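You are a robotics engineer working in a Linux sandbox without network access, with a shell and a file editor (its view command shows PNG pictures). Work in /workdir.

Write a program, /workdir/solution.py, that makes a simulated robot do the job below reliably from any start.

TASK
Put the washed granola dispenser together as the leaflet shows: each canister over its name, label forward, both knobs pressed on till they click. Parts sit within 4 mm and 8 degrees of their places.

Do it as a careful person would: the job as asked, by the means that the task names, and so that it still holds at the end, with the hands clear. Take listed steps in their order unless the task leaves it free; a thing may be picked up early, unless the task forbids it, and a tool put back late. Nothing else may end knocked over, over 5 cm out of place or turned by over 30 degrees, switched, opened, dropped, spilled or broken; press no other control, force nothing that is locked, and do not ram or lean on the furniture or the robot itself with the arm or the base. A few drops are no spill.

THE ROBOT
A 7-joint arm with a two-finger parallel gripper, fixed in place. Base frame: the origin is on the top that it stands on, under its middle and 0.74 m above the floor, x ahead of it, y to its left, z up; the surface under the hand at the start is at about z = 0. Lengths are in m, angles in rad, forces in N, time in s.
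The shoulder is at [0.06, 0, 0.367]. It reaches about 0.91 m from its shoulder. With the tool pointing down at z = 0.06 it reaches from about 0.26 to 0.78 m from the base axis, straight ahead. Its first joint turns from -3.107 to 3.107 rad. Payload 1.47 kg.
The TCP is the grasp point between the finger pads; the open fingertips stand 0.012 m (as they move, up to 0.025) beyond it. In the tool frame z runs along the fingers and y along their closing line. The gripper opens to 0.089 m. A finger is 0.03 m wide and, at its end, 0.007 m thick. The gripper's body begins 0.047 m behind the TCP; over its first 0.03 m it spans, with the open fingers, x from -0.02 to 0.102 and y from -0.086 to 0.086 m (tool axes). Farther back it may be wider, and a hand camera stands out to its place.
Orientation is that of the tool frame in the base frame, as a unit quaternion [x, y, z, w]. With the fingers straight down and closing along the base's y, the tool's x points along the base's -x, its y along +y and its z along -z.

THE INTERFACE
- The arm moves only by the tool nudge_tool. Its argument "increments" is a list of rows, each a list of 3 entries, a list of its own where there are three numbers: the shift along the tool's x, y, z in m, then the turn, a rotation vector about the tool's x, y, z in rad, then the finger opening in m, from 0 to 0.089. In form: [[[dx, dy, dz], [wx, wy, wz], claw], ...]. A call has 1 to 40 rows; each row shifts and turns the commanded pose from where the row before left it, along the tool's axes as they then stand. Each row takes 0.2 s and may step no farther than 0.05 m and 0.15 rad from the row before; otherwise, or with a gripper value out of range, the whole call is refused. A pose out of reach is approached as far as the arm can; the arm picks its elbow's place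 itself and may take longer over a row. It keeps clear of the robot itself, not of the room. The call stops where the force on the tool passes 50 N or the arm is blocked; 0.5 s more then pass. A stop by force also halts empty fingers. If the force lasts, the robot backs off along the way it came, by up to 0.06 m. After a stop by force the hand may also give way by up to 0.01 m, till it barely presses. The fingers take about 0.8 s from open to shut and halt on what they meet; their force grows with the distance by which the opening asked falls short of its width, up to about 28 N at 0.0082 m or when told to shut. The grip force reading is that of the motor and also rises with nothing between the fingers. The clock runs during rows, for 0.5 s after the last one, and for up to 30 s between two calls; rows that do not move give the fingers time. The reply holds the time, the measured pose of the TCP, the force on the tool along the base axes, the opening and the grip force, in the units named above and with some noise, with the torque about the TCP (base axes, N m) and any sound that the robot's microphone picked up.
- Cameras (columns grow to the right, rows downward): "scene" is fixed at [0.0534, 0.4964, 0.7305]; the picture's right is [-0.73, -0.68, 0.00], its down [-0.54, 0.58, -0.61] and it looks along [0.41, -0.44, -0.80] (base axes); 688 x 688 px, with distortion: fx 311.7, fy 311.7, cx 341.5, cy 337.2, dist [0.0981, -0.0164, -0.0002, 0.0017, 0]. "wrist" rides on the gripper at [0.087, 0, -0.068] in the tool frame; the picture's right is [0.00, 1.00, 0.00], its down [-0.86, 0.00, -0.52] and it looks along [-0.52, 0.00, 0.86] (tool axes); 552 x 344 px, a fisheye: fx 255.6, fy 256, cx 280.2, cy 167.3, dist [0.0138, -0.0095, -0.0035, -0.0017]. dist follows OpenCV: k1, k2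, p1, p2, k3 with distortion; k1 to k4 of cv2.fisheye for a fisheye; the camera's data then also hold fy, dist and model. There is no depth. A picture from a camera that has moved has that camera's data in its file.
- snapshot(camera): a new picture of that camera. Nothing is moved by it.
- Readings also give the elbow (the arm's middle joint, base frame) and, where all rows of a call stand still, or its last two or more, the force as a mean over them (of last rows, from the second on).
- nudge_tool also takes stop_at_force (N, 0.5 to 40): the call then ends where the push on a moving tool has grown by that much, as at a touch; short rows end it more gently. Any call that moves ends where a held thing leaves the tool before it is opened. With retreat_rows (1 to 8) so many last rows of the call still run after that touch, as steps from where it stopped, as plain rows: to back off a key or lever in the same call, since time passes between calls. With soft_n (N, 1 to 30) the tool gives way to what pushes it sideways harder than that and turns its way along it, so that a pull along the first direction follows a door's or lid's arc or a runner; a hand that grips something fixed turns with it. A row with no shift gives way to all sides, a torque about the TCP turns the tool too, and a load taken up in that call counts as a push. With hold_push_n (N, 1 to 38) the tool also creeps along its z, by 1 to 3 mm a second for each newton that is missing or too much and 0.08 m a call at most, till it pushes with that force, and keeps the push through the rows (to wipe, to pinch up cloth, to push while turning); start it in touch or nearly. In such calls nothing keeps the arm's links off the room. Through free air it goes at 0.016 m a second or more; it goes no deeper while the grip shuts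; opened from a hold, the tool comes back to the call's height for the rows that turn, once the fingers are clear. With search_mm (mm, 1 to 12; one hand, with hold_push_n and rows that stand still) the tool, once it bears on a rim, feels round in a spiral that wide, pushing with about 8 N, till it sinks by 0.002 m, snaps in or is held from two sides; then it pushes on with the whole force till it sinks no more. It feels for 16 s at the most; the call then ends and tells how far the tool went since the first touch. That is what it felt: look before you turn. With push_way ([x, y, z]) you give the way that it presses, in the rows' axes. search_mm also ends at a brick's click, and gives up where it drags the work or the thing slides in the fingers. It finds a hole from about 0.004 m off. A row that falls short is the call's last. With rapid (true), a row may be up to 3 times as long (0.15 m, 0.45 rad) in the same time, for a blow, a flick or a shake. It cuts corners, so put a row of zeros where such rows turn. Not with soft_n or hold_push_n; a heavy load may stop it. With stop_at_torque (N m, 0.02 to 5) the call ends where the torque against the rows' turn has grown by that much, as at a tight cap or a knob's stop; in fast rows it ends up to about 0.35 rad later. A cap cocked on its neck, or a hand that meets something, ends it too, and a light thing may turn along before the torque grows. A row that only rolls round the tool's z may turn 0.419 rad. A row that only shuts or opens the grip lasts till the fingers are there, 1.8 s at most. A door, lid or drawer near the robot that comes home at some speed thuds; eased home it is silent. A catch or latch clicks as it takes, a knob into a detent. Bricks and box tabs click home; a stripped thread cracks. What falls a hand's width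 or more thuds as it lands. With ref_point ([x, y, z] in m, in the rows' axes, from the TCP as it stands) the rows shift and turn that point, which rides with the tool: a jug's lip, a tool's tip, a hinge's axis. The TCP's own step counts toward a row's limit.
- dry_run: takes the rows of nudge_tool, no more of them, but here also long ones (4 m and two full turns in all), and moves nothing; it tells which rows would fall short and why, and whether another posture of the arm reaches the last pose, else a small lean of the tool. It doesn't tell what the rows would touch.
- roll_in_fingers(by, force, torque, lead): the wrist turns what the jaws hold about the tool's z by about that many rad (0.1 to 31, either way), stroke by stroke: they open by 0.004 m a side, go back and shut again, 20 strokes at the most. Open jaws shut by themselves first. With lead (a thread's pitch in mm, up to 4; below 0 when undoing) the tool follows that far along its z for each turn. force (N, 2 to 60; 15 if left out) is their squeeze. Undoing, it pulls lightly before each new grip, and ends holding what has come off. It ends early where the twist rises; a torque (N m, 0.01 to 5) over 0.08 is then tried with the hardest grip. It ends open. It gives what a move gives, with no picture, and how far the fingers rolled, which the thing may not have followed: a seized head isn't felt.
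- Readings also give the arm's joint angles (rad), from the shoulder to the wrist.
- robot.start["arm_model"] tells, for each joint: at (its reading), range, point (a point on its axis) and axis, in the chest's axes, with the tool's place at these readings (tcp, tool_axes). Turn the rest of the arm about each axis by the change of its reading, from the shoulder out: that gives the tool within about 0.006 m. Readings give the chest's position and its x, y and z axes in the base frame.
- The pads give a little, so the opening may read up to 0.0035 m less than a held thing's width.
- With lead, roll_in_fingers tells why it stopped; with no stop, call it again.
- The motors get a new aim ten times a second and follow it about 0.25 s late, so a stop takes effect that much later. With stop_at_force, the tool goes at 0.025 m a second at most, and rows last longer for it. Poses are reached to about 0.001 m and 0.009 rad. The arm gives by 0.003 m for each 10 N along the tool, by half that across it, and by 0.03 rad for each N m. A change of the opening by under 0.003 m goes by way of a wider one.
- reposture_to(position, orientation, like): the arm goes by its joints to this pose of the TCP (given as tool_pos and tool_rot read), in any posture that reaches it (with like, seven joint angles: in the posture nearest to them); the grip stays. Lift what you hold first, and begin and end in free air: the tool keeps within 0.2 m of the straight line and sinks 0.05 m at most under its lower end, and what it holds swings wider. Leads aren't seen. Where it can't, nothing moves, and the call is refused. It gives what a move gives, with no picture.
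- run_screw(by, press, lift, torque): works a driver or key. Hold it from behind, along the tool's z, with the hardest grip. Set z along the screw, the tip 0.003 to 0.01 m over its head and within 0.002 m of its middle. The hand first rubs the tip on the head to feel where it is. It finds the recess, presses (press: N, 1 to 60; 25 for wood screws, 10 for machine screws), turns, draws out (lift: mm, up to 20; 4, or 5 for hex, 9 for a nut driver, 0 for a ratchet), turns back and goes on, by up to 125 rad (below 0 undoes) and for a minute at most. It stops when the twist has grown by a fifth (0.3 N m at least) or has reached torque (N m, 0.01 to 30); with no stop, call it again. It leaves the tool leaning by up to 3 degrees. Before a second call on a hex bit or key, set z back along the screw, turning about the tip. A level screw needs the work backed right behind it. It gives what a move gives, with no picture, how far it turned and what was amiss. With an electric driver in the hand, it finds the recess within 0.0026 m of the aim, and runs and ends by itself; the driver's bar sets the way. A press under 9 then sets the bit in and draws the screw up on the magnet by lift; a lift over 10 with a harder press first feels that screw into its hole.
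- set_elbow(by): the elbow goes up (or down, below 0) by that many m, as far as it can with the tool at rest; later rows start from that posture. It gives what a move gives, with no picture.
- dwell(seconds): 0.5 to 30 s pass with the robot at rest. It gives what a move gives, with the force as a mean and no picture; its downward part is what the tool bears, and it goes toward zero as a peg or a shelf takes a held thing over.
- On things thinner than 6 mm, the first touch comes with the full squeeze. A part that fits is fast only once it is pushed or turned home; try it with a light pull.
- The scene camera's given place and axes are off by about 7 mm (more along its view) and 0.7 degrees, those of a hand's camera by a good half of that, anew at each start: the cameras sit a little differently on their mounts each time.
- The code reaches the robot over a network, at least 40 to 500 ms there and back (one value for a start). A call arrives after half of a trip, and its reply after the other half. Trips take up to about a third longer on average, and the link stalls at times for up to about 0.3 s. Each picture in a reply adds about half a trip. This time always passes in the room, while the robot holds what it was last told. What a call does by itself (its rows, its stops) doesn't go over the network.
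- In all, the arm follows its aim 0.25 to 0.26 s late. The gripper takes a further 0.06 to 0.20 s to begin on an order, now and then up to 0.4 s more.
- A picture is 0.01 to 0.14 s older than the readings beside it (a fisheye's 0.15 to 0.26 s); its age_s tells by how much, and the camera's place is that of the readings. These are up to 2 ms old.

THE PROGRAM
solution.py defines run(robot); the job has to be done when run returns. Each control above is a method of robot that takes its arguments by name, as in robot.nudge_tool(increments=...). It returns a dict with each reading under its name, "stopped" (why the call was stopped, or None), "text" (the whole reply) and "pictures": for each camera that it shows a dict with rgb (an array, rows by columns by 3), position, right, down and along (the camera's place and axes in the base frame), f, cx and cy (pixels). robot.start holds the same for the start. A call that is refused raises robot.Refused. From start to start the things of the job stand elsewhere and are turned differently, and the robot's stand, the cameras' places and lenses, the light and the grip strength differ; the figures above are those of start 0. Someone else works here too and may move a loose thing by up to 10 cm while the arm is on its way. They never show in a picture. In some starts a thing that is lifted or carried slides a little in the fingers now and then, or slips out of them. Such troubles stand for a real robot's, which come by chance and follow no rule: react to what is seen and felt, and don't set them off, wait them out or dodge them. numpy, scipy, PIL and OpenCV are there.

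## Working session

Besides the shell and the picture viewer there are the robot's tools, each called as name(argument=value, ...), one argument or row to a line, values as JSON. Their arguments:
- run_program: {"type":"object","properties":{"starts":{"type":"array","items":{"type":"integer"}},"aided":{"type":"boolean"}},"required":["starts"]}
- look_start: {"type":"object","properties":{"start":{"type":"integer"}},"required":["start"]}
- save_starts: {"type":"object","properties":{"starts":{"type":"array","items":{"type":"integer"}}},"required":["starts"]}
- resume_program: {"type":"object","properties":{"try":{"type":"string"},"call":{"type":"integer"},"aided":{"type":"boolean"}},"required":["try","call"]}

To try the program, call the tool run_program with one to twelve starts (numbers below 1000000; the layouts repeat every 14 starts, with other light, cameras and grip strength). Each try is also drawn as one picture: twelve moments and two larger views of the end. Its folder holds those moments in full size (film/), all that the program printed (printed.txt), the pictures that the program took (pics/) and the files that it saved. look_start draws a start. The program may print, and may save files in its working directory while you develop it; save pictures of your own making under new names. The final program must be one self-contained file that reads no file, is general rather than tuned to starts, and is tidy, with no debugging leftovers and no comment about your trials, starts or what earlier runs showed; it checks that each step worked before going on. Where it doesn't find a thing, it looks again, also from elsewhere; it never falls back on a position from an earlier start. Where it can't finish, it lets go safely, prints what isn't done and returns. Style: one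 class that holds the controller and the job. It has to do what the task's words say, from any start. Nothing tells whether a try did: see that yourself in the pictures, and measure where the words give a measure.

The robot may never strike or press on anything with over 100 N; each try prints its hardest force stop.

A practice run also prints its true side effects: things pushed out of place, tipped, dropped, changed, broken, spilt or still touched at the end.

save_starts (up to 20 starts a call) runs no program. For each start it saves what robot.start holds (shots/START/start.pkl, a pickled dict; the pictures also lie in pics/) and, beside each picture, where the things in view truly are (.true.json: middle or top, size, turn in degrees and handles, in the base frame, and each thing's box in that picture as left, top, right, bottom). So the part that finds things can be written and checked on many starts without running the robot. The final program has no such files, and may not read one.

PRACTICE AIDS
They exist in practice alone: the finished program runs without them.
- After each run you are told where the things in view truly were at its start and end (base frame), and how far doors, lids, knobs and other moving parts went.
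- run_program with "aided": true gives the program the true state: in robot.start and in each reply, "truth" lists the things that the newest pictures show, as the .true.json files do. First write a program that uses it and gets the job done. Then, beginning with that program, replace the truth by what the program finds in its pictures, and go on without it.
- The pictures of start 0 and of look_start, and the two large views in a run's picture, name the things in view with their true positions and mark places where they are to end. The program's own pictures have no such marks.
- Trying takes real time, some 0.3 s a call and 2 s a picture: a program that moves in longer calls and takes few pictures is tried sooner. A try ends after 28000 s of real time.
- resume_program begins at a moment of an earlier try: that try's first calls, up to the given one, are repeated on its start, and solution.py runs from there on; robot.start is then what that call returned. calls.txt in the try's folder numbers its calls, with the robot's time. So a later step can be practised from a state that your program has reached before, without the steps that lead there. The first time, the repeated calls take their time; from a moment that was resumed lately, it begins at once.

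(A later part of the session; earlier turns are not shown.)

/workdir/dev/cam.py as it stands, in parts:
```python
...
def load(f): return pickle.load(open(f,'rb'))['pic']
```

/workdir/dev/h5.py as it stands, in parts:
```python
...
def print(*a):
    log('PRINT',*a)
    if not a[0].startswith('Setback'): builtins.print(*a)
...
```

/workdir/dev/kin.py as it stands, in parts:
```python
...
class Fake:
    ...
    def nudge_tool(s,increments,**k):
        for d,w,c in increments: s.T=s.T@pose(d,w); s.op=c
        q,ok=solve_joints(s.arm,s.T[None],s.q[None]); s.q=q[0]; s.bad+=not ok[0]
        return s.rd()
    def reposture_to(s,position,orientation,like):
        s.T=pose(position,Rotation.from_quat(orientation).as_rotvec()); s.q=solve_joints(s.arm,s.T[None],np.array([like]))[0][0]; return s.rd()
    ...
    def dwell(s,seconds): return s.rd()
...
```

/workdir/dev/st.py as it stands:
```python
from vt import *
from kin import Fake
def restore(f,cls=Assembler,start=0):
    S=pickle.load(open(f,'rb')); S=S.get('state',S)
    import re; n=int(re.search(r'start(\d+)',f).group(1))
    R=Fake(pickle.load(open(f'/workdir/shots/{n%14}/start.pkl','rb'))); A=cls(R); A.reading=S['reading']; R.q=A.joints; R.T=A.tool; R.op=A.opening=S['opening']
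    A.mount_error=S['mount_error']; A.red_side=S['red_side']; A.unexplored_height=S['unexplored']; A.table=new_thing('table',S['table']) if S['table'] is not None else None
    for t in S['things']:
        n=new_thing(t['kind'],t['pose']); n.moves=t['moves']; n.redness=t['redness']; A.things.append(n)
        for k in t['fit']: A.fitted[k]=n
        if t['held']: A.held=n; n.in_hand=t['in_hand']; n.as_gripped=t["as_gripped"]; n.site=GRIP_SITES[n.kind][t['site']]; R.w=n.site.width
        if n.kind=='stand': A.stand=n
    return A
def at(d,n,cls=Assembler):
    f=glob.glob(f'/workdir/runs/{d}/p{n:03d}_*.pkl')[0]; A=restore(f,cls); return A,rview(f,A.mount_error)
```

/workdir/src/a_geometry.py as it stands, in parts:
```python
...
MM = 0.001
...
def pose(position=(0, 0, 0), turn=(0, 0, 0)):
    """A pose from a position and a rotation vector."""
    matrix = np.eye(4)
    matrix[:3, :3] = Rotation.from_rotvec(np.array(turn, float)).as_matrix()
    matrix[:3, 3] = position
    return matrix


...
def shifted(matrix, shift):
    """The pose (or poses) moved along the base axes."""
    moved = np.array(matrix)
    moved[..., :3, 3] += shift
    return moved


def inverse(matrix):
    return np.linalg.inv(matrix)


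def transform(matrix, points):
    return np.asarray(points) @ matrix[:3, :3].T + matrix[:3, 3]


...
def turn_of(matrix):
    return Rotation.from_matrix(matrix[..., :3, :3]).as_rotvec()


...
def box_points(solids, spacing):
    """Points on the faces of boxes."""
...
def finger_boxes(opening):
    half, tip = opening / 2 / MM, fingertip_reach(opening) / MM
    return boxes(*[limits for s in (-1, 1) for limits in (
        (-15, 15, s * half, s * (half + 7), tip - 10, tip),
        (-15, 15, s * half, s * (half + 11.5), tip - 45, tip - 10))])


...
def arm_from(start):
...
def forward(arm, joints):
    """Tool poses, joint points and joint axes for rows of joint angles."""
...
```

View /workdir/v/a.png

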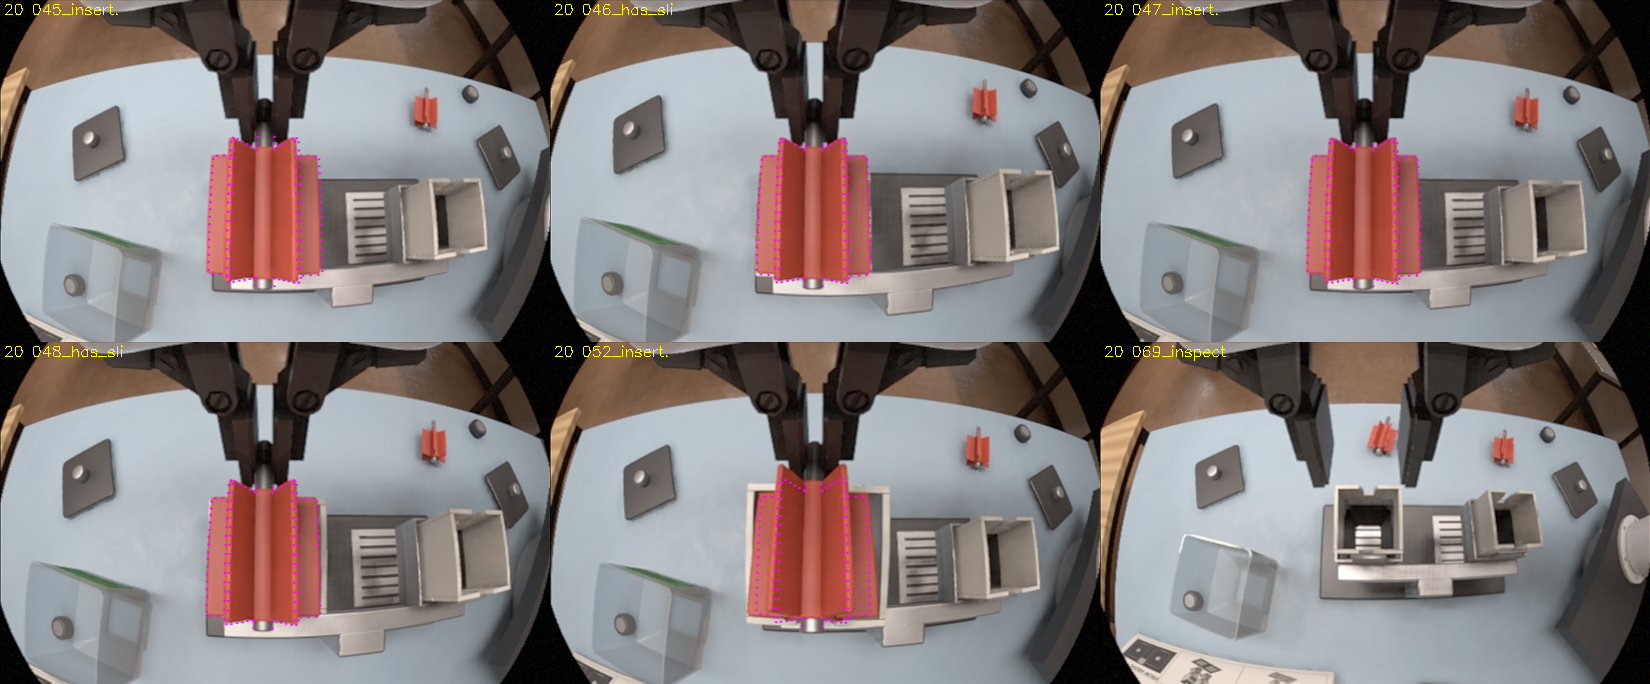

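```bash
cd /workdir/dev && cat > w1.py <<'EOF'
from st import *
import sys
np.set_printoptions(suppress=True,precision=1,linewidth=200)
def show(d,n):
    f=glob.glob(f'/workdir/runs/{d}/p{n:03d}_*.pkl')[0]; S=pickle.load(open(f,'rb')); A=restore(f)
    H=A.held; G=inverse(H.in_hand)
    W=S['tool']@H.in_hand
    st=[t for t in S['truth'] if t['name']=='dispenser stand'][0]
    P=pose(np.array(st['centre'])*(1,1,0),Z*np.radians(st['yaw']))
    wh=min([t for t in S['truth'] if t['name']=='paddle wheel'],key=lambda t:np.linalg.norm(t['centre']-W[:3,3]))
    hs=[t for t in S['truth'] if t['name']=='wheel housing']
    fb=transform(G,box_points(finger_boxes(0.008),2))
    print(d,n,'toolz in wheel',np.round(G[:3,2],2).tolist(),'tcp',1000*G[:3,3],'finger ymax',1000*fb[fb[:,1].argmax()],'zmin',round(1000*fb[:,2].min(),1))
    print('    true wheel',1000*transform(inverse(P),wh['centre']),round(wh['yaw']-st['yaw'],1),wh['tilt'],'est',1000*transform(inverse(P)@W,(0,-0.01,0)),'housings',[(np.round(1000*transform(inverse(P),h['centre']),1).tolist(),h['tilt']) for h in hs])
if __name__=='__main__':
  for a in sys.argv[1:]:
    d,ns=a.split(':')
    for n in ns.split(','): show(d,int(n))
EOF
python w1.py 017_start20:45,46,47,48,49,50,51,52; sed -n '/^28[3-9] /p;/^29[0-2] /p' ../runs/017_start20/calls2.txt | cut -c1-420; python - <<'EOF'
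import pickle,glob
S=pickle.load(open(glob.glob('/workdir/runs/017_start20/p046*')[0],'rb'))
for t in S['truth']:
    if 'wheel' in t['name']: print(t)
EOF
```

```text
017_start20 45 toolz in wheel [0.0, 0.28, -0.96] tcp [ -0.  -52.8  11. ] finger ymax [-11.  -31.5  -8.9] zmin -17.2
    true wheel [ 72.8 -12.  231. ] 0.0 90 est [ 72.9 -10.6 230.4] housings [([-71.4, -0.7, 150.0], 0), ([72.8, -0.7, 150.0], 0)]
017_start20 46 toolz in wheel [0.0, 0.28, -0.96] tcp [ -0.5 -52.7  11.2] finger ymax [-11.4 -31.4  -8.7] zmin -17.0
    true wheel [ 72.1 -11.3 204. ] 0.0 90 est [ 72.3 -10.4 203.4] housings [([-71.4, -0.7, 150.0], 0), ([72.8, -0.7, 150.0], 0)]
017_start20 47 toolz in wheel [0.0, 0.28, -0.96] tcp [ -0.5 -52.7  11.2] finger ymax [-11.4 -31.4  -8.7] zmin -17.0
    true wheel [ 71.4 -12.  229. ] 0.0 90 est [ 71.9 -11.5 228.2] housings [([-71.4, -0.7, 150.0], 0), ([70.7, -7.1, 155.0], 11)]
017_start20 48 toolz in wheel [0.0, 0.28, -0.96] tcp [ -0.7 -52.5  11.2] finger ymax [-11.7 -31.1  -8.6] zmin -16.9
    true wheel [ 72.1 -11.3 204. ] 0.0 90 est [ 73.3 -10.2 202.9] housings [([-71.4, -0.7, 150.0], 0), ([70.7, -7.1, 155.0], 11)]
017_start20 49 toolz in wheel [0.0, 0.28, -0.96] tcp [ -0.7 -52.5  11.2] finger ymax [-11.7 -31.1  -8.6] zmin -16.9
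    true wheel [ 71.4 -12.  228. ] 0.0 90 est [ 72.4 -10.9 227. ] housings [([-71.4, -0.7, 150.0], 0), ([71.4, -4.9, 155.0], 11)]
017_start20 50 toolz in wheel [-0.0, 0.28, -0.96] tcp [ -0.8 -52.5  11.1] finger ymax [ 10.2 -31.2  -8.8] zmin -17.1
    true wheel [ 72.8 -10.6 204. ] 0.0 90 est [ 73.3 -10.2 203.4] housings [([-71.4, -0.7, 150.0], 0), ([71.4, -4.9, 155.0], 11)]
017_start20 51 toolz in wheel [-0.0, 0.28, -0.96] tcp [ -0.8 -52.5  11.1] finger ymax [ 10.2 -31.2  -8.8] zmin -17.1
    true wheel [ 72.8 -12.  229. ] 0.0 90 est [ 73.2 -11.1 228.2] housings [([-71.4, -0.7, 150.0], 0), ([72.1, -7.1, 155.0], 11)]
017_start20 52 toolz in wheel [0.0, 0.28, -0.96] tcp [ -0.8 -52.6  11.2] finger ymax [-11.8 -31.2  -8.7] zmin -17.0
    true wheel [ 72.1  -9.9 235. ] 0.0 102 est [ 73.3  -9.  227.6] housings [([-71.4, -0.7, 150.0], 0), ([71.4, -3.5, 203.0], 12)]
283 nudge_tool 1 None move/settle/insert/advance/advance t 432.8 [0.4639, 0.276, 0.2141] F [0.8, -0.4, -0.9] op 0.0076 24.3 None [] [0.457, 0.262, 0.038, 2.054, 0.332, 0.93, -2.075]
284 nudge_tool 1 None move/settle/insert/advance/advance t 433.6 [0.4628, 0.2767, 0.2146] F [0.4, 0.1, -0.6] op 0.0076 23.8 None [] [0.461, 0.265, 0.038, 2.047, 0.321, 0.941, -2.07]
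285 dwell 0 None look/<lambda>/has_slid/insert/advance t 434.7 [0.4627, 0.2766, 0.2145] F [0.2, 0.1, -0.3] op 0.0076 24.1 None ['mean force: [0.02, -0.1, -0.81]'] [0.461, 0.265, 0.038, 2.047, 0.321, 0.941, -2.072]
287 nudge_tool 40 3 move/press_home/press_home/insert/advance t 443.2 [0.4639, 0.2753, 0.1864] F [-0.2, 0.3, 0.9] op 0.0076 23.7 stopped in row 33: the force on the tool changed by as much as was asked; the commanded pose now lies on the row's line, as far along as the tool got [] [0.454, 0.318, 0.047, 2.063, 0.335, 0.874, -2.096]
288 nudge_tool 23 4 move/press_home/press_home/insert/advance t 444.6 [0.464, 0.2753, 0.1863] F [-0.2, -0.7, -0.3] op 0.0076 24.4 stopped in row 4: the force on the tool changed by as much as was asked; the commanded pose now lies on the row's line, as far along as the tool got [] [0.454, 0.319, 0.047, 2.063, 0.335, 0.874, -2.096]
289 nudge_tool 9 None move/insert/advance/advance/run t 447.0 [0.4634, 0.2755, 0.2397] F [0.4, -0.5, -0.7] op 0.0076 23.5 None [] [0.447, 0.225, 0.047, 2.023, 0.307, 1.002, -2.051]
290 dwell 0 None look/<lambda>/insert/advance/advance t 448.1 [0.4632, 0.2755, 0.2393] F [-0.2, 0.0, 0.2] op 0.0076 23.7 None ['mean force: [0.04, 0.16, -0.49]'] [0.447, 0.225, 0.047, 2.025, 0.307, 1.002, -2.053]
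292 nudge_tool 1 None move/insert/advance/advance/run t 450.2 [0.4623, 0.2769, 0.2386] F [0.4, -0.6, -0.5] op 0.0076 23.6 None [] [0.452, 0.218, 0.049, 2.037, 0.305, 0.983, -2.04]
{'name': 'wheel housing', 'centre': [0.324, 0.212, 0.15], 'size': [0.058, 0.058, 0.05], 'yaw': -135.0, 'tilt': 0, 'foot_top_z': [0.125, 0.175]}
{'name': 'paddle wheel', 'centre': [0.38, 0.0, 0.02], 'size': [0.044, 0.039, 0.079], 'yaw': 27.0, 'tilt': 90, 'foot_top_z': [0.0, 0.039]}
{'name': 'wheel housing', 'centre': [0.426, 0.314, 0.15], 'size': [0.058, 0.058, 0.05], 'yaw': -135.0, 'tilt': 0, 'foot_top_z': [0.125, 0.175]}
{'name': 'paddle wheel', 'centre': [0.433, 0.306, 0.204], 'size': [0.044, 0.039, 0.079], 'yaw': 45.0, 'tilt': 90, 'foot_top_z': [0.184, 0.224]}
```

```bash
cd /workdir/dev && cat > w2.py <<'EOF'
import re,glob,sys,numpy as np
np.set_printoptions(suppress=True,precision=1,linewidth=220)
def calls(d):
    out=[]
    for l in open(d+'/calls2.txt'):
        m=re.match(r'(\d+) (\w+) (\d+) (\S+) (\S+) t (\S+) (\[.*?\]) F (\[.*?\]) op (\S+) (\S+) (.*) (\[[^\[]*\])$',l.strip())
        if m: out.append(dict(n=int(m[1]),name=m[2],rows=int(m[3]),who=m[5],pos=np.array(eval(m[7]))*1000,op=float(m[9]),stop=not m[11].startswith('None'),q=np.array(eval(m[12]))))
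    return out
if __name__=='__main__':
  D=[];shown=0
  for d in sorted(glob.glob('/workdir/runs/01[567]_*')):
    C=calls(d)
    for i,c in enumerate(C):
        if c['who'].startswith('move/insert') and i+1<len(C) and C[i+1]['who'].startswith('move/feel_way/insert'):
            j=i+1; seq=[c]
            while j<len(C) and not C[j]['who'].startswith('move/press_home') and j<i+10: seq.append(C[j]); j+=1
            if j>=len(C) or not C[j]['who'].startswith('move/press_home'): continue
            seq=[s for s in seq if s['name']!='dwell']; ref=seq[-1]['pos']; p=C[j]
            if abs(p['pos'][2]-ref[2])<3: continue
            D.append((c['op'],len(seq)-2,*(seq[0]['pos']-ref)[:2],*(seq[1]['pos']-ref)[:2],*(p['pos']-ref)[:2],p['stop']))
            if 0.005<c['op']<0.01 and shown<24: shown+=1; print(d[-11:],c['n'],[np.round((s['pos']-ref)[:2],1).tolist() for s in seq[:-1]],'->',(p['pos']-ref),p['stop'])
  D=np.array(D); w=(D[:,0]>0.005)&(D[:,0]<0.01)
  for name,m in (('wheel',w),('other',~w)):
    print(name,m.sum(),'settles',D[m,1].mean(),'rms hover,entry,press',[np.round(np.sqrt((D[m,k:k+2]**2).sum(1).mean()),2) for k in (2,4,6)],'pct',np.percentile(np.linalg.norm(D[m,6:8],axis=1),[50,80,95,100]))
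EOF
python w2.py
```

```text
015_start15 247 [[0.5, -1.0], [-0.3, 1.1], [0.0, -0.8], [-0.7, 0.6], [0.1, 0.0]] -> [ -0.2   0.  -40.8] False
015_start15 290 [[-1.1, 0.5], [-1.3, 0.2], [-0.3, -0.3], [-0.8, 1.0], [-2.2, 0.0]] -> [ -0.6   0.4 -40.3] False
015_start15 304 [[0.9, 0.3], [-0.7, -0.8], [0.0, 0.1], [-0.5, -1.1], [0.3, -1.5]] -> [  0.2  -0.5 -39.4] True
015_start15 317 [[-0.2, -0.3], [-0.7, -0.9], [0.3, -0.1], [0.0, -0.2]] -> [  0.   -0.4 -40.3] False
015_start15 330 [[-0.6, -0.2], [0.7, 1.0], [-0.2, 0.1], [0.0, 0.0], [0.2, 0.1]] -> [ -0.5  -0.2 -39.7] False
015_start15 342 [[0.5, -0.1], [-0.9, 1.1], [0.3, 0.0], [-0.5, -0.6], [-0.1, 0.1]] -> [ -1.4  -0.6 -40. ] False
015_start19 319 [[0.7, -2.2], [-1.5, -1.4], [-0.3, -0.4], [0.3, -1.2], [0.1, -1.1]] -> [ -0.4  -0.6 -40.4] False
015_start19 363 [[-0.3, -0.6], [-0.8, -2.8], [0.8, -1.3], [-0.7, -1.5], [-1.0, -1.4]] -> [ -0.9   0.9 -13.9] True
015_start20 315 [[-2.0, 0.4], [0.7, -0.9], [-1.6, -0.5], [0.0, 0.0], [-1.6, -0.1]] -> [  0.2   0.6 -22.4] True
015_start20 326 [[-0.1, 0.1], [-0.1, 0.3], [-0.6, -0.4], [-0.4, 0.0], [0.2, 0.2]] -> [ -1.3   1.4 -28.9] True
015_start20 337 [[-0.2, 0.2], [0.3, 0.9], [-0.2, -0.7], [-0.2, 0.7], [-0.8, 0.3]] -> [  0.7  -0.9 -36.2] True
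015_start20 348 [[-0.4, -0.9], [0.7, -0.9], [-0.4, 0.1], [0.6, -1.3], [-0.2, -0.5]] -> [ -1.1   0.1 -40.5] False
015_start20 390 [[-0.9, 1.7], [-1.2, 0.6], [-1.0, 0.7], [-0.7, 1.5], [-0.7, 1.5]] -> [ -1.8   1.5 -39.9] False
015_start21 280 [[-1.8, -0.8], [0.6, -0.4], [-0.2, -0.4], [-0.2, -0.4], [-0.6, -1.1]] -> [ -0.3  -0.4 -39.8] False
015_start21 322 [[-1.2, -1.2], [-1.1, 0.2], [-1.2, -1.0], [-1.6, 0.3], [-1.6, -1.1]] -> [ -0.8  -2.  -39.6] False
015_start21 336 [[-0.5, -1.1], [-0.5, -1.1], [0.0, -0.1], [0.3, -1.5], [0.1, -1.3]] -> [ -0.7   0.7 -41.1] False
015_start22 246 [[0.5, 1.1], [0.9, 0.6], [0.8, 0.8], [0.2, 0.1], [1.0, 0.9]] -> [ -0.1   0.  -38.6] False
015_start22 294 [[0.1, -0.8], [0.1, -0.4], [1.3, -1.7], [0.6, -0.3], [0.9, -2.8]] -> [  0.   -0.7 -40.2] False
015_start23 242 [[-0.2, -1.4], [0.8, -1.4], [-0.2, -0.8], [-0.4, 0.2], [1.3, -2.9]] -> [ -0.4  -0.4 -39.5] False
015_start23 287 [[0.5, -0.1], [0.0, -1.3], [0.0, 0.3], [0.2, -0.8], [1.8, -0.2]] -> [  0.2  -0.5 -41. ] False
015_start25 334 [[0.5, -0.1], [0.5, -1.3], [-0.7, -1.2], [-0.6, -0.6], [0.2, -0.7]] -> [  0.1  -0.2 -30.5] True
015_start25 358 [[0.2, 0.1], [-0.1, -1.0]] -> [ -0.2   1.6 -40.9] False
015_start25 367 [[0.1, -1.7], [-1.9, -0.2], [-0.6, -0.5], [-0.3, -1.8], [-0.4, -1.9]] -> [ -0.7  -0.1 -39.5] False
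015_start25 409 [[-0.8, -0.6], [-1.1, 0.5], [-1.3, 0.3], [-0.8, -0.4], [-1.7, 0.9]] -> [ -0.8  -0.6 -39.6] False
wheel 93 settles 3.752688172043011 rms hover,entry,press [np.float64(1.03), np.float64(1.2), np.float64(1.18)] pct [0.9 1.6 2.2 2.5]
other 145 settles 3.7586206896551726 rms hover,entry,press [np.float64(5.84), np.float64(1.28), np.float64(4.07)] pct [ 0.9  1.3  1.9 24.5]
```

```bash
cd /workdir && cat src/a_geometry.py > solution.py && cat >> solution.py <<'EOF'

def run(robot):
    out=open('exp.txt','w',buffering=1)
    def tool(r): return pose(r["tool_pos"], Rotation.from_quat(r["tool_rot"]).as_rotvec())
    q=np.array([0.457, 0.262, 0.038, 2.054, 0.332, 0.93, -2.075]); arm=arm_from(robot.start)
    T=shifted(forward(arm,q)[0][0],Z*0.17)
    r=robot.reposture_to(position=T[:3,3].tolist(),orientation=Rotation.from_matrix(T[:3,:3]).as_quat().tolist(),like=q.tolist())
    C=[T]
    def rep(tag,r):
        M=tool(r); print(tag,'err',np.round(1000*(M-C[0])[:3,3],1),'rot',np.round(1000*turn_of(M@inverse(C[0])),1),r['joint angles'],r['t'],file=out)
    rep('start',r)
    def go(d,n=1,zeros=0,**k):
        d=np.array(d)*MM; rows=[[(d@C[0][:3,:3]/n).tolist(),[0,0,0],0.089]]*n+[[[0,0,0],[0,0,0],0.089]]*zeros
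        r=robot.nudge_tool(increments=rows,**k); C[0]=shifted(C[0],d); rep('go %s n%d z%d %s'%(np.round(d/MM,1).tolist(),n,zeros,k),r)
    for rep_ in range(2):
        for k in range(6): go((0,0,-5),5,stop_at_force=4)
        rep('dwell',robot.dwell(seconds=1))
        for k in range(3): go((0,0,0))
        go((0,0,30),5)
    for k in range(6): go((0.5,0,0))
    for k in range(6): go((-0.5,0,0))
    for k in range(6): go((0,0.5,0))
    for k in range(6): go((0,-0.5,0))
    for k in range(6): go((0.5,0,-3),3)
    for k in range(6): go((-0.5,0,-3),3)
    for k in range(5): go((0,0,30),5); go((0,0,-30),8,stop_at_force=4)
    for k in range(3): go((0,0,30),5); go((0,0,-30),30,stop_at_force=4)
    for k in range(3): go((0,0,30),5); go((0,0,-30),8,zeros=5)
EOF
```

```text
(no output)
```

run_program(
  starts=[20],
  aided=true,
)

```text
start 20: the program ran to its end; ended at 125 s after 81 calls; force stops 0; side effects: none; picture: runs/018_start20/film.png
truly, at the start (base frame, m): black spout middle [0.454, 0.081, 0.019], turned 147.0 degrees; wheel housing middle [0.142, 0.244, 0.025], turned 149.0 degrees; paddle wheel middle [0.38, 0.0, 0.02], turned 27.0 degrees; granola canister middle [0.174, 0.393, 0.068], turned -63.0 degrees; canister lid middle [0.199, -0.077, 0.016], turned 68.0 degrees; black spout middle [0.567, 0.154, 0.019], turned -64.0 degrees; wheel housing middle [0.577, 0.4, 0.025], turned -131.0 degrees; paddle wheel middle [0.651, 0.289, 0.02], turned 26.0 degrees; muesli canister middle [0.507, 0.489, 0.068], turned 36.0 degrees; canister lid middle [0.72, 0.421, 0.016], turned -25.0 degrees; ribbed knob middle [0.32, -0.133, 0.011], turned -169.0 degrees; ribbed knob middle [0.567, 0.595, 0.011], turned 121.0 degrees;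 dispenser stand middle [0.374, 0.263, 0.08], turned 45.0 degrees
truly, at the end (base frame, m): black spout middle [0.454, 0.081, 0.019], turned 147.0 degrees; wheel housing middle [0.142, 0.244, 0.025], turned 149.0 degrees; paddle wheel middle [0.38, 0.0, 0.02], turned 27.0 degrees; granola canister middle [0.174, 0.393, 0.068], turned -63.0 degrees; canister lid middle [0.199, -0.077, 0.016], turned 68.0 degrees; black spout middle [0.567, 0.154, 0.019], turned -64.0 degrees; wheel housing middle [0.577, 0.4, 0.025], turned -131.0 degrees; paddle wheel middle [0.651, 0.289, 0.02], turned 26.0 degrees; muesli canister middle [0.507, 0.489, 0.068], turned 36.0 degrees; canister lid middle [0.72, 0.421, 0.016], turned -25.0 degrees; ribbed knob middle [0.32, -0.133, 0.011], turned -169.0 degrees; ribbed knob middle [0.567, 0.595, 0.011], turned 121.0 degrees; dispenser stand middle [0.374, 0.263, 0.08], turned 45.0 degrees
```

```bash
cd /workdir && sed 's/stop_at_force/F/' runs/018_start20/exp.txt | cut -c1-150
```

```text
start err [-0.4  0.1  0.2] rot [-1.3  3.4 -0.1] [0.073, 0.101, 0.421, 1.772, 0.237, 1.363, -1.922] 2.3
go [0.0, 0.0, -5.0] n5 z0 {'F': 4} err [ 0.3 -0.3  0.1] rot [-2.2  1.3  0.5] [0.075, 0.105, 0.419, 1.784, 0.236, 1.349, -1.925] 3.9
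go [0.0, 0.0, -5.0] n5 z0 {'F': 4} err [ 0.2 -0.3 -0.9] rot [-2.1  1.6 -0.2] [0.075, 0.108, 0.419, 1.796, 0.236, 1.333, -1.927] 5.5
go [0.0, 0.0, -5.0] n5 z0 {'F': 4} err [0.1 0.  0.1] rot [-2.1  1.6 -0.2] [0.075, 0.108, 0.419, 1.806, 0.236, 1.323, -1.929] 7.1
go [0.0, 0.0, -5.0] n5 z0 {'F': 4} err [ 0.   0.5 -1.1] rot [-2.1  1.6 -0.2] [0.077, 0.112, 0.421, 1.822, 0.236, 1.306, -1.932] 8.7
go [0.0, 0.0, -5.0] n5 z0 {'F': 4} err [-0.1  0.5 -1.7] rot [-2.1  1.6 -0.2] [0.079, 0.115, 0.421, 1.833, 0.236, 1.29, -1.934] 10.3
go [0.0, 0.0, -5.0] n5 z0 {'F': 4} err [ 0.7  0.  -1.5] rot [-2.1  1.6 -0.2] [0.077, 0.119, 0.419, 1.841, 0.234, 1.279, -1.937] 11.9
dwell err [ 0.7  0.1 -1.3] rot [-2.1  1.6 -0.2] [0.077, 0.119, 0.419, 1.841, 0.234, 1.279, -1.937] 13.5
go [0.0, 0.0, 0.0] n1 z0 {} err [ 0.7  0.1 -1.3] rot [-2.1  1.6 -0.2] [0.077, 0.119, 0.419, 1.841, 0.234, 1.279, -1.937] 14.3
go [0.0, 0.0, 0.0] n1 z0 {} err [ 0.7  0.1 -1.3] rot [-2.1  1.6 -0.2] [0.077, 0.119, 0.419, 1.841, 0.234, 1.279, -1.937] 15.2
go [0.0, 0.0, 0.0] n1 z0 {} err [ 0.7  0.  -1.3] rot [-2.1  1.6 -0.2] [0.077, 0.119, 0.419, 1.841, 0.234, 1.279, -1.937] 15.9
go [0.0, 0.0, 30.0] n5 z0 {} err [-0.9 -0.5 -1. ] rot [-2.9 -0.5  0.4] [0.075, 0.099, 0.419, 1.777, 0.237, 1.36, -1.923] 17.6
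go [0.0, 0.0, -5.0] n5 z0 {'F': 4} err [ 0.4 -0.6 -1.3] rot [-2.1  1.6 -0.2] [0.075, 0.105, 0.417, 1.785, 0.236, 1.346, -1.925] 19.2
go [0.0, 0.0, -5.0] n5 z0 {'F': 4} err [ 0.3 -0.5 -1.7] rot [-2.1  1.6 -0.2] [0.075, 0.106, 0.417, 1.799, 0.236, 1.332, -1.929] 20.8
go [0.0, 0.0, -5.0] n5 z0 {'F': 4} err [ 0.   0.2 -1.7] rot [-2.1  1.6 -0.2] [0.077, 0.108, 0.419, 1.81, 0.236, 1.318, -1.93] 22.4
go [0.0, 0.0, -5.0] n5 z0 {'F': 4} err [ 0.3  0.3 -1.9] rot [-2.1  1.6 -0.2] [0.079, 0.113, 0.419, 1.822, 0.236, 1.304, -1.932] 24.0
go [0.0, 0.0, -5.0] n5 z0 {'F': 4} err [ 0.3  0.2 -2. ] rot [-2.1  1.6 -0.2] [0.079, 0.115, 0.419, 1.833, 0.236, 1.29, -1.934] 25.6
go [0.0, 0.0, -5.0] n5 z0 {'F': 4} err [-0.2 -0.6 -2.2] rot [-2.1  1.6 -0.2] [0.079, 0.115, 0.417, 1.848, 0.236, 1.276, -1.939] 27.2
dwell err [-0.2 -0.5 -2.1] rot [-2.1  1.6 -0.2] [0.079, 0.115, 0.417, 1.848, 0.236, 1.276, -1.939] 28.8
go [0.0, 0.0, 0.0] n1 z0 {} err [-0.2 -0.5 -2.1] rot [-2.1  1.6 -0.2] [0.079, 0.115, 0.417, 1.848, 0.236, 1.276, -1.939] 29.6
go [0.0, 0.0, 0.0] n1 z0 {} err [-0.2 -0.5 -2.1] rot [-2.1  1.6 -0.2] [0.079, 0.115, 0.417, 1.848, 0.236, 1.276, -1.939] 30.4
go [0.0, 0.0, 0.0] n1 z0 {} err [-0.2 -0.5 -2.1] rot [-2.1  1.6 -0.2] [0.079, 0.115, 0.417, 1.847, 0.236, 1.276, -1.939] 31.2
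go [0.0, 0.0, 30.0] n5 z0 {} err [ 1.  -0.4 -2.3] rot [-2.2  1.3  0.5] [0.077, 0.105, 0.417, 1.775, 0.236, 1.356, -1.923] 32.8
go [0.5, 0.0, 0.0] n1 z0 {} err [ 0.5 -0.5 -2.3] rot [-2.1  1.6 -0.2] [0.077, 0.106, 0.417, 1.775, 0.236, 1.356, -1.923] 33.6
go [0.5, 0.0, 0.0] n1 z0 {} err [ 0.8 -1.1 -2.5] rot [-2.1  1.6 -0.2] [0.075, 0.108, 0.415, 1.772, 0.234, 1.358, -1.925] 34.4
go [0.5, 0.0, 0.0] n1 z0 {} err [ 0.3 -1.  -2.5] rot [-2.1  1.6 -0.2] [0.075, 0.108, 0.415, 1.772, 0.234, 1.358, -1.925] 35.2
go [0.5, 0.0, 0.0] n1 z0 {} err [ 0.3  0.  -2.3] rot [-2.1  1.6 -0.2] [0.077, 0.11, 0.417, 1.768, 0.232, 1.358, -1.922] 36.0
go [0.5, 0.0, 0.0] n1 z0 {} err [ 1.2  0.2 -2.4] rot [-4.   2.1  0.8] [0.077, 0.115, 0.417, 1.763, 0.23, 1.358, -1.922] 37.0
go [0.5, 0.0, 0.0] n1 z0 {} err [ 0.2  0.1 -2.4] rot [-2.1  1.6 -0.2] [0.077, 0.113, 0.417, 1.765, 0.232, 1.358, -1.922] 37.8
go [-0.5, 0.0, 0.0] n1 z0 {} err [ 0.8  0.1 -2.4] rot [-2.1  1.6 -0.2] [0.077, 0.113, 0.417, 1.765, 0.232, 1.358, -1.922] 38.6
go [-0.5, 0.0, 0.0] n1 z0 {} err [-0.2 -0.1 -2.2] rot [-4.8  0.3  0.7] [0.077, 0.108, 0.417, 1.772, 0.234, 1.358, -1.923] 39.4
go [-0.5, 0.0, 0.0] n1 z0 {} err [ 0.4 -0.1 -2.2] rot [-2.1  1.6 -0.2] [0.077, 0.11, 0.417, 1.77, 0.234, 1.358, -1.923] 40.2
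go [-0.5, 0.0, 0.0] n1 z0 {} err [-0.6 -0.5 -2.5] rot [-2.1  1.6 -0.2] [0.077, 0.105, 0.417, 1.777, 0.236, 1.356, -1.923] 41.0
go [-0.5, 0.0, 0.0] n1 z0 {} err [ 0.3 -0.4 -2.5] rot [-2.1  1.6 -0.2] [0.077, 0.105, 0.417, 1.775, 0.236, 1.356, -1.923] 41.9
go [-0.5, 0.0, 0.0] n1 z0 {} err [ 0.8 -0.4 -2.6] rot [-2.1  1.6 -0.2] [0.077, 0.105, 0.417, 1.775, 0.236, 1.356, -1.923] 42.6
go [0.0, 0.5, 0.0] n1 z0 {} err [ 0.8 -0.9 -2.6] rot [-2.1  1.6 -0.2] [0.077, 0.105, 0.417, 1.775, 0.236, 1.356, -1.923] 43.5
go [0.0, 0.5, 0.0] n1 z0 {} err [ 0.5  0.1 -1.6] rot [-4.8  0.3  0.7] [0.079, 0.106, 0.417, 1.772, 0.234, 1.358, -1.92] 44.2
go [0.0, 0.5, 0.0] n1 z0 {} err [ 0.4 -0.5 -1.7] rot [-2.1  1.6 -0.2] [0.079, 0.106, 0.417, 1.772, 0.236, 1.358, -1.92] 45.1
go [0.0, 0.5, 0.0] n1 z0 {} err [ 1.2 -0.1 -1.7] rot [-2.1  1.6 -0.2] [0.08, 0.11, 0.419, 1.768, 0.234, 1.358, -1.918] 45.9
go [0.0, 0.5, 0.0] n1 z0 {} err [ 1.2 -0.7 -1.7] rot [-2.1  1.6 -0.2] [0.079, 0.11, 0.419, 1.768, 0.234, 1.358, -1.918] 46.7
go [0.0, 0.5, 0.0] n1 z0 {} err [ 0.8  0.  -1.7] rot [-2.2  1.3  0.5] [0.082, 0.112, 0.419, 1.766, 0.232, 1.358, -1.915] 47.5
go [0.0, -0.5, 0.0] n1 z0 {} err [ 0.8  0.5 -1.7] rot [-2.1  1.6 -0.2] [0.08, 0.112, 0.419, 1.766, 0.234, 1.358, -1.915] 48.3
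go [0.0, -0.5, 0.0] n1 z0 {} err [ 0.3  0.1 -2. ] rot [-2.1  1.6 -0.2] [0.08, 0.108, 0.419, 1.772, 0.234, 1.358, -1.916] 49.1
go [0.0, -0.5, 0.0] n1 z0 {} err [ 0.3  0.7 -2. ] rot [-2.1  1.6 -0.2] [0.08, 0.108, 0.419, 1.77, 0.234, 1.358, -1.916] 50.0
go [0.0, -0.5, 0.0] n1 z0 {} err [ 0.6 -0.1 -2.9] rot [-2.1  1.6 -0.2] [0.079, 0.106, 0.417, 1.775, 0.236, 1.354, -1.922] 50.8
go [0.0, -0.5, 0.0] n1 z0 {} err [ 0.5  0.5 -1.6] rot [-2.1  1.6 -0.2] [0.079, 0.106, 0.417, 1.772, 0.236, 1.358, -1.92] 51.7
go [0.0, -0.5, 0.0] n1 z0 {} err [-0.1 -0.1 -1.7] rot [-2.1  1.6 -0.2] [0.077, 0.103, 0.417, 1.775, 0.236, 1.358, -1.922] 52.6
go [0.5, 0.0, -3.0] n3 z0 {} err [ 0.6 -0.3 -2.1] rot [-2.1  1.6 -0.2] [0.077, 0.106, 0.415, 1.78, 0.236, 1.349, -1.925] 53.8
go [0.5, 0.0, -3.0] n3 z0 {} err [ 1.1 -1.  -2.2] rot [-2.1  1.6 -0.2] [0.077, 0.11, 0.415, 1.785, 0.234, 1.342, -1.927] 55.0
go [0.5, 0.0, -3.0] n3 z0 {} err [ 0.6 -0.9 -2.5] rot [-2.1  1.6 -0.2] [0.077, 0.112, 0.415, 1.792, 0.234, 1.333, -1.929] 56.1
go [0.5, 0.0, -3.0] n3 z0 {} err [ 0.5 -0.3 -2.4] rot [-3.1  4.2  0.1] [0.079, 0.117, 0.415, 1.796, 0.232, 1.326, -1.929] 57.3
go [0.5, 0.0, -3.0] n3 z0 {} err [ 0.  -0.5 -2.2] rot [-2.2  1.3  0.5] [0.079, 0.115, 0.415, 1.805, 0.234, 1.318, -1.93] 58.5
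go [0.5, 0.0, -3.0] n3 z0 {} err [ 0.2 -0.9 -1.6] rot [-2.1  1.6 -0.2] [0.077, 0.119, 0.415, 1.806, 0.232, 1.312, -1.932] 59.7
go [-0.5, 0.0, -3.0] n3 z0 {} err [ 0.8 -0.8 -2. ] rot [-2.1  1.6 -0.2] [0.079, 0.12, 0.415, 1.815, 0.232, 1.304, -1.934] 61.0
go [-0.5, 0.0, -3.0] n3 z0 {} err [ 0.7 -0.4 -1.1] rot [-2.1  1.6 -0.2] [0.079, 0.12, 0.415, 1.822, 0.232, 1.297, -1.936] 62.2
go [-0.5, 0.0, -3.0] n3 z0 {} err [ 0.1 -0.1 -1.7] rot [-2.1  1.6 -0.2] [0.08, 0.119, 0.415, 1.833, 0.234, 1.286, -1.936] 63.4
go [-0.5, 0.0, -3.0] n3 z0 {} err [ 0.3 -0.3 -1.8] rot [-2.1  1.6 -0.2] [0.08, 0.12, 0.415, 1.841, 0.234, 1.278, -1.939] 64.6
go [-0.5, 0.0, -3.0] n3 z0 {} err [ 0.8 -0.4 -1.8] rot [-2.1  1.6 -0.2] [0.08, 0.122, 0.415, 1.848, 0.234, 1.271, -1.941] 65.8
go [-0.5, 0.0, -3.0] n3 z0 {} err [ 1.2 -0.5 -2.4] rot [-2.1  1.6 -0.2] [0.08, 0.124, 0.415, 1.855, 0.234, 1.26, -1.943] 67.0
go [0.0, 0.0, 30.0] n5 z0 {} err [ 1.3 -0.7 -1.4] rot [-2.9 -0.5  0.4] [0.079, 0.106, 0.415, 1.787, 0.236, 1.342, -1.927] 68.6
go [0.0, 0.0, -30.0] n8 z0 {'F': 4} err [ 1.3 -1.1 -2.8] rot [-2.2  1.3  0.5] [0.08, 0.124, 0.414, 1.857, 0.234, 1.26, -1.944] 70.9
go [0.0, 0.0, 30.0] n5 z0 {} err [ 0.7 -0.8 -0.9] rot [-2.9 -0.5  0.4] [0.079, 0.105, 0.414, 1.789, 0.236, 1.342, -1.927] 72.5
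go [0.0, 0.0, -30.0] n8 z0 {'F': 4} err [ 1.1 -2.  -2.1] rot [-3.1  4.2  0.1] [0.08, 0.12, 0.412, 1.857, 0.236, 1.262, -1.944] 74.7
go [0.0, 0.0, 30.0] n5 z0 {} err [ 0.8 -1.8 -0.7] rot [-2.9 -0.5  0.4] [0.079, 0.105, 0.412, 1.789, 0.236, 1.344, -1.929] 76.3
go [0.0, 0.0, -30.0] n8 z0 {'F': 4} err [ 2.3 -1.5 -1.8] rot [-2.1  1.6 -0.2] [0.082, 0.126, 0.412, 1.852, 0.234, 1.264, -1.944] 78.5
go [0.0, 0.0, 30.0] n5 z0 {} err [ 1.4 -1.2 -1.2] rot [-4.8  0.3  0.7] [0.08, 0.106, 0.41, 1.787, 0.236, 1.344, -1.929] 80.2
go [0.0, 0.0, -30.0] n8 z0 {'F': 4} err [ 1.7 -1.2 -2.2] rot [-3.2  3.9  0.9] [0.084, 0.124, 0.41, 1.854, 0.234, 1.264, -1.944] 82.4
go [0.0, 0.0, 30.0] n5 z0 {} err [ 1.1 -1.7 -1. ] rot [-4.   2.1  0.8] [0.08, 0.105, 0.41, 1.787, 0.236, 1.344, -1.929] 84.0
go [0.0, 0.0, -30.0] n8 z0 {'F': 4} err [ 2.4 -2.3 -2.3] rot [-2.1  1.6 -0.2] [0.084, 0.124, 0.408, 1.854, 0.234, 1.264, -1.946] 86.2
go [0.0, 0.0, 30.0] n5 z0 {} err [ 1.7 -2.1 -1.2] rot [-2.9 -0.5  0.4] [0.08, 0.106, 0.408, 1.787, 0.236, 1.344, -1.93] 87.8
go [0.0, 0.0, -30.0] n30 z0 {'F': 4} err [ 1.9 -2.4 -3.2] rot [-2.1  1.6 -0.2] [0.084, 0.124, 0.408, 1.857, 0.236, 1.26, -1.948] 94.4
go [0.0, 0.0, 30.0] n5 z0 {} err [ 2.3 -3.3 -2.2] rot [-2.2  1.3  0.5] [0.08, 0.106, 0.407, 1.789, 0.236, 1.342, -1.934] 96.0
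go [0.0, 0.0, -30.0] n30 z0 {'F': 4} err [ 2.3 -2.  -2.9] rot [-2.1  1.6 -0.2] [0.086, 0.124, 0.407, 1.855, 0.234, 1.26, -1.946] 102.6
go [0.0, 0.0, 30.0] n5 z0 {} err [ 3.2 -2.4 -2.8] rot [-4.8  0.3  0.7] [0.082, 0.11, 0.405, 1.785, 0.234, 1.34, -1.932] 104.2
go [0.0, 0.0, -30.0] n30 z0 {'F': 4} err [ 2.6 -1.7 -4.7] rot [-2.1  1.6 -0.2] [0.087, 0.127, 0.407, 1.857, 0.234, 1.257, -1.946] 110.8
go [0.0, 0.0, 30.0] n5 z0 {} err [ 2.9 -2.1 -4. ] rot [-2.2  1.3  0.5] [0.084, 0.11, 0.405, 1.791, 0.236, 1.337, -1.932] 112.4
go [0.0, 0.0, -30.0] n8 z5 {} err [ 2.8 -1.2 -4.8] rot [-2.2  1.3  0.5] [0.087, 0.127, 0.405, 1.857, 0.234, 1.255, -1.946] 115.6
go [0.0, 0.0, 30.0] n5 z0 {} err [ 2.6 -3.  -3.8] rot [-2.2  1.3  0.5] [0.084, 0.108, 0.403, 1.791, 0.236, 1.339, -1.934] 117.2
go [0.0, 0.0, -30.0] n8 z5 {} err [ 2.9 -2.9 -4.5] rot [-2.1  1.6 -0.2] [0.087, 0.126, 0.403, 1.859, 0.234, 1.257, -1.95] 120.4
go [0.0, 0.0, 30.0] n5 z0 {} err [ 3.1 -3.2 -4. ] rot [-2.9 -0.5  0.4] [0.084, 0.108, 0.401, 1.791, 0.236, 1.339, -1.936] 122.0
go [0.0, 0.0, -30.0] n8 z5 {} err [ 4.1 -3.1 -4.6] rot [-2.9 -0.5  0.4] [0.087, 0.129, 0.401, 1.854, 0.232, 1.258, -1.95] 125.2
```

```bash
cd /workdir/dev && cat > w3.py <<'EOF'
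from st import *
from w2 import calls
np.set_printoptions(suppress=True,precision=1,linewidth=200)
rows=[]
for d in sorted(glob.glob('/workdir/runs/01[4-9]_*')+glob.glob('/workdir/runs/02*_*')):
    if not glob.glob(d+'/p*has_slid*') or (len(sys.argv)>1 and d.split('/')[-1]<sys.argv[1]): continue
    C={c['n']:c for c in calls(d)}
    for f in sorted(glob.glob(d+'/p*has_slid*')):
        S=pickle.load(open(f,'rb')); H=[t for t in S['state']['things'] if t['held']][0]
        if H['kind']!='wheel': continue
        st=[t for t in S['state']['things'] if t['kind']=='stand'][0]['pose']; W=S['tool']@H['in_hand']; G=inverse(H['in_hand'])
        wh=[t for t in S['truth'] if t['name']=='paddle wheel']; hs=[t for t in S['truth'] if t['name']=='wheel housing']
        if not wh or not hs: continue
        wh=min(wh,key=lambda t:np.linalg.norm(t['centre']-W[:3,3])); h=min(hs,key=lambda t:np.linalg.norm((t['centre']-W[:3,3])[:2]))
        off=1000*(np.array(wh['centre'])-h['centre'])@st[:3,:3]+(0,9.9,0)
        n=S['call']+1; P=[]
        while n in C and C[n]['who'].startswith('move/press_home'): P.append(C[n]); n+=1
        if not P or h['tilt']>2: continue
        dr=(P[0]['pos']-1000*S['tool'][:3,3])@st[:3,:3]
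        ew=1000*(transform(W,(0,-0.0099,0))-wh['centre'])@st[:3,:3]
        eh=1000*(min([t['pose'][:3,3] for t in S['state']['things'] if t['kind']=='housing'],key=lambda p:np.linalg.norm((p-W[:3,3])[:2]))-h['centre'])@st[:3,:3]
        zs=[round(off[2]+(p['pos'][2]-1000*S['tool'][2,3])) for p in P]
        fb=transform(G,box_points(finger_boxes(0.008),2))
        rows.append((off[0],off[1],ew[1],eh[1],P[0]['stop']))
        if P[0]['stop'] or '-v' in sys.argv: print(d[-11:],S['call'],'off',off[:2],'end',(off+dr)[:2],'ew',ew[:2],'eh',eh[:2],'tilt',wh['tilt'],'z',np.round(G[:3,2],2).tolist(),'fy %.1f'%(1000*fb[:,1].max()),'heights',zs)
R=np.array(rows); print(len(R),'stopped',R[:,4].sum(),'mean',R[:,:4].mean(0).round(2).tolist(),'std',R[:,:4].std(0).round(2).tolist()); print('ok y',np.sort(R[R[:,4]==0,1]))
EOF
python w3.py
```

```text
016_start17 324 off [ 1.  -0.1] end [ 0.9 -2.3] ew [0.2 1.5] eh [0.7 0.6] tilt 89 z [-0.31, 0.14, -0.94] fy -31.3 heights [15, 0]
016_start24 285 off [0.  0.9] end [0.3 1.3] ew [-0.3 -0.7] eh [-0.7  0. ] tilt 89 z [-0.31, 0.14, -0.94] fy -31.7 heights [11, 6]
016_start27 263 off [-1.  -1.1] end [-0.3 -1.9] ew [-0.8  0.8] eh [-0.8 -0.9] tilt 87 z [-0.0, 0.28, -0.96] fy -31.4 heights [43, 43]
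016_start27 276 off [ 0.  -0.1] end [-0.1 -1.3] ew [-0.2  0. ] eh [-0.8 -0.9] tilt 87 z [-0.0, 0.28, -0.96] fy -31.4 heights [45, 44]
017_start20 286 off [-0.7 -0.7] end [-0.8 -2.5] ew [0.2 1. ] eh [0.2 0.2] tilt 90 z [0.0, 0.28, -0.96] fy -31.4 heights [26, 26]
017_start32 289 off [ -0.  -11.1] end [ -1.  -10.6] ew [-0.4  9.8] eh [-0.4 -0.8] tilt 62 z [0.0, 0.1, -1.0] fy -39.5 heights [42, 42]
017_start32 298 off [  1.  -11.1] end [  1.2 -11.2] ew [ 0.3 11. ] eh [1.6 0.2] tilt 62 z [0.0, 0.1, -0.99] fy -40.2 heights [45, 44]
017_start32 315 off [  3.  -15.1] end [  3.5 -15.7] ew [ 0.2 15. ] eh [1.6 0.2] tilt 60 z [0.0, 0.07, -1.0] fy -44.0 heights [48, 47]
41 stopped 8.0 mean [0.05, -1.43, 1.06, -0.33] std [0.82, 3.2, 3.15, 0.49]
ok y [-2.1 -1.1 -1.1 -1.1 -1.1 -1.1 -1.1 -1.1 -1.1 -1.1 -1.1 -1.1 -1.1 -1.1 -1.1 -1.1 -0.7 -0.7 -0.7 -0.1 -0.1 -0.1 -0.1 -0.1 -0.1 -0.1 -0.1 -0.1 -0.1 -0.1  0.   0.9  0.9]
```

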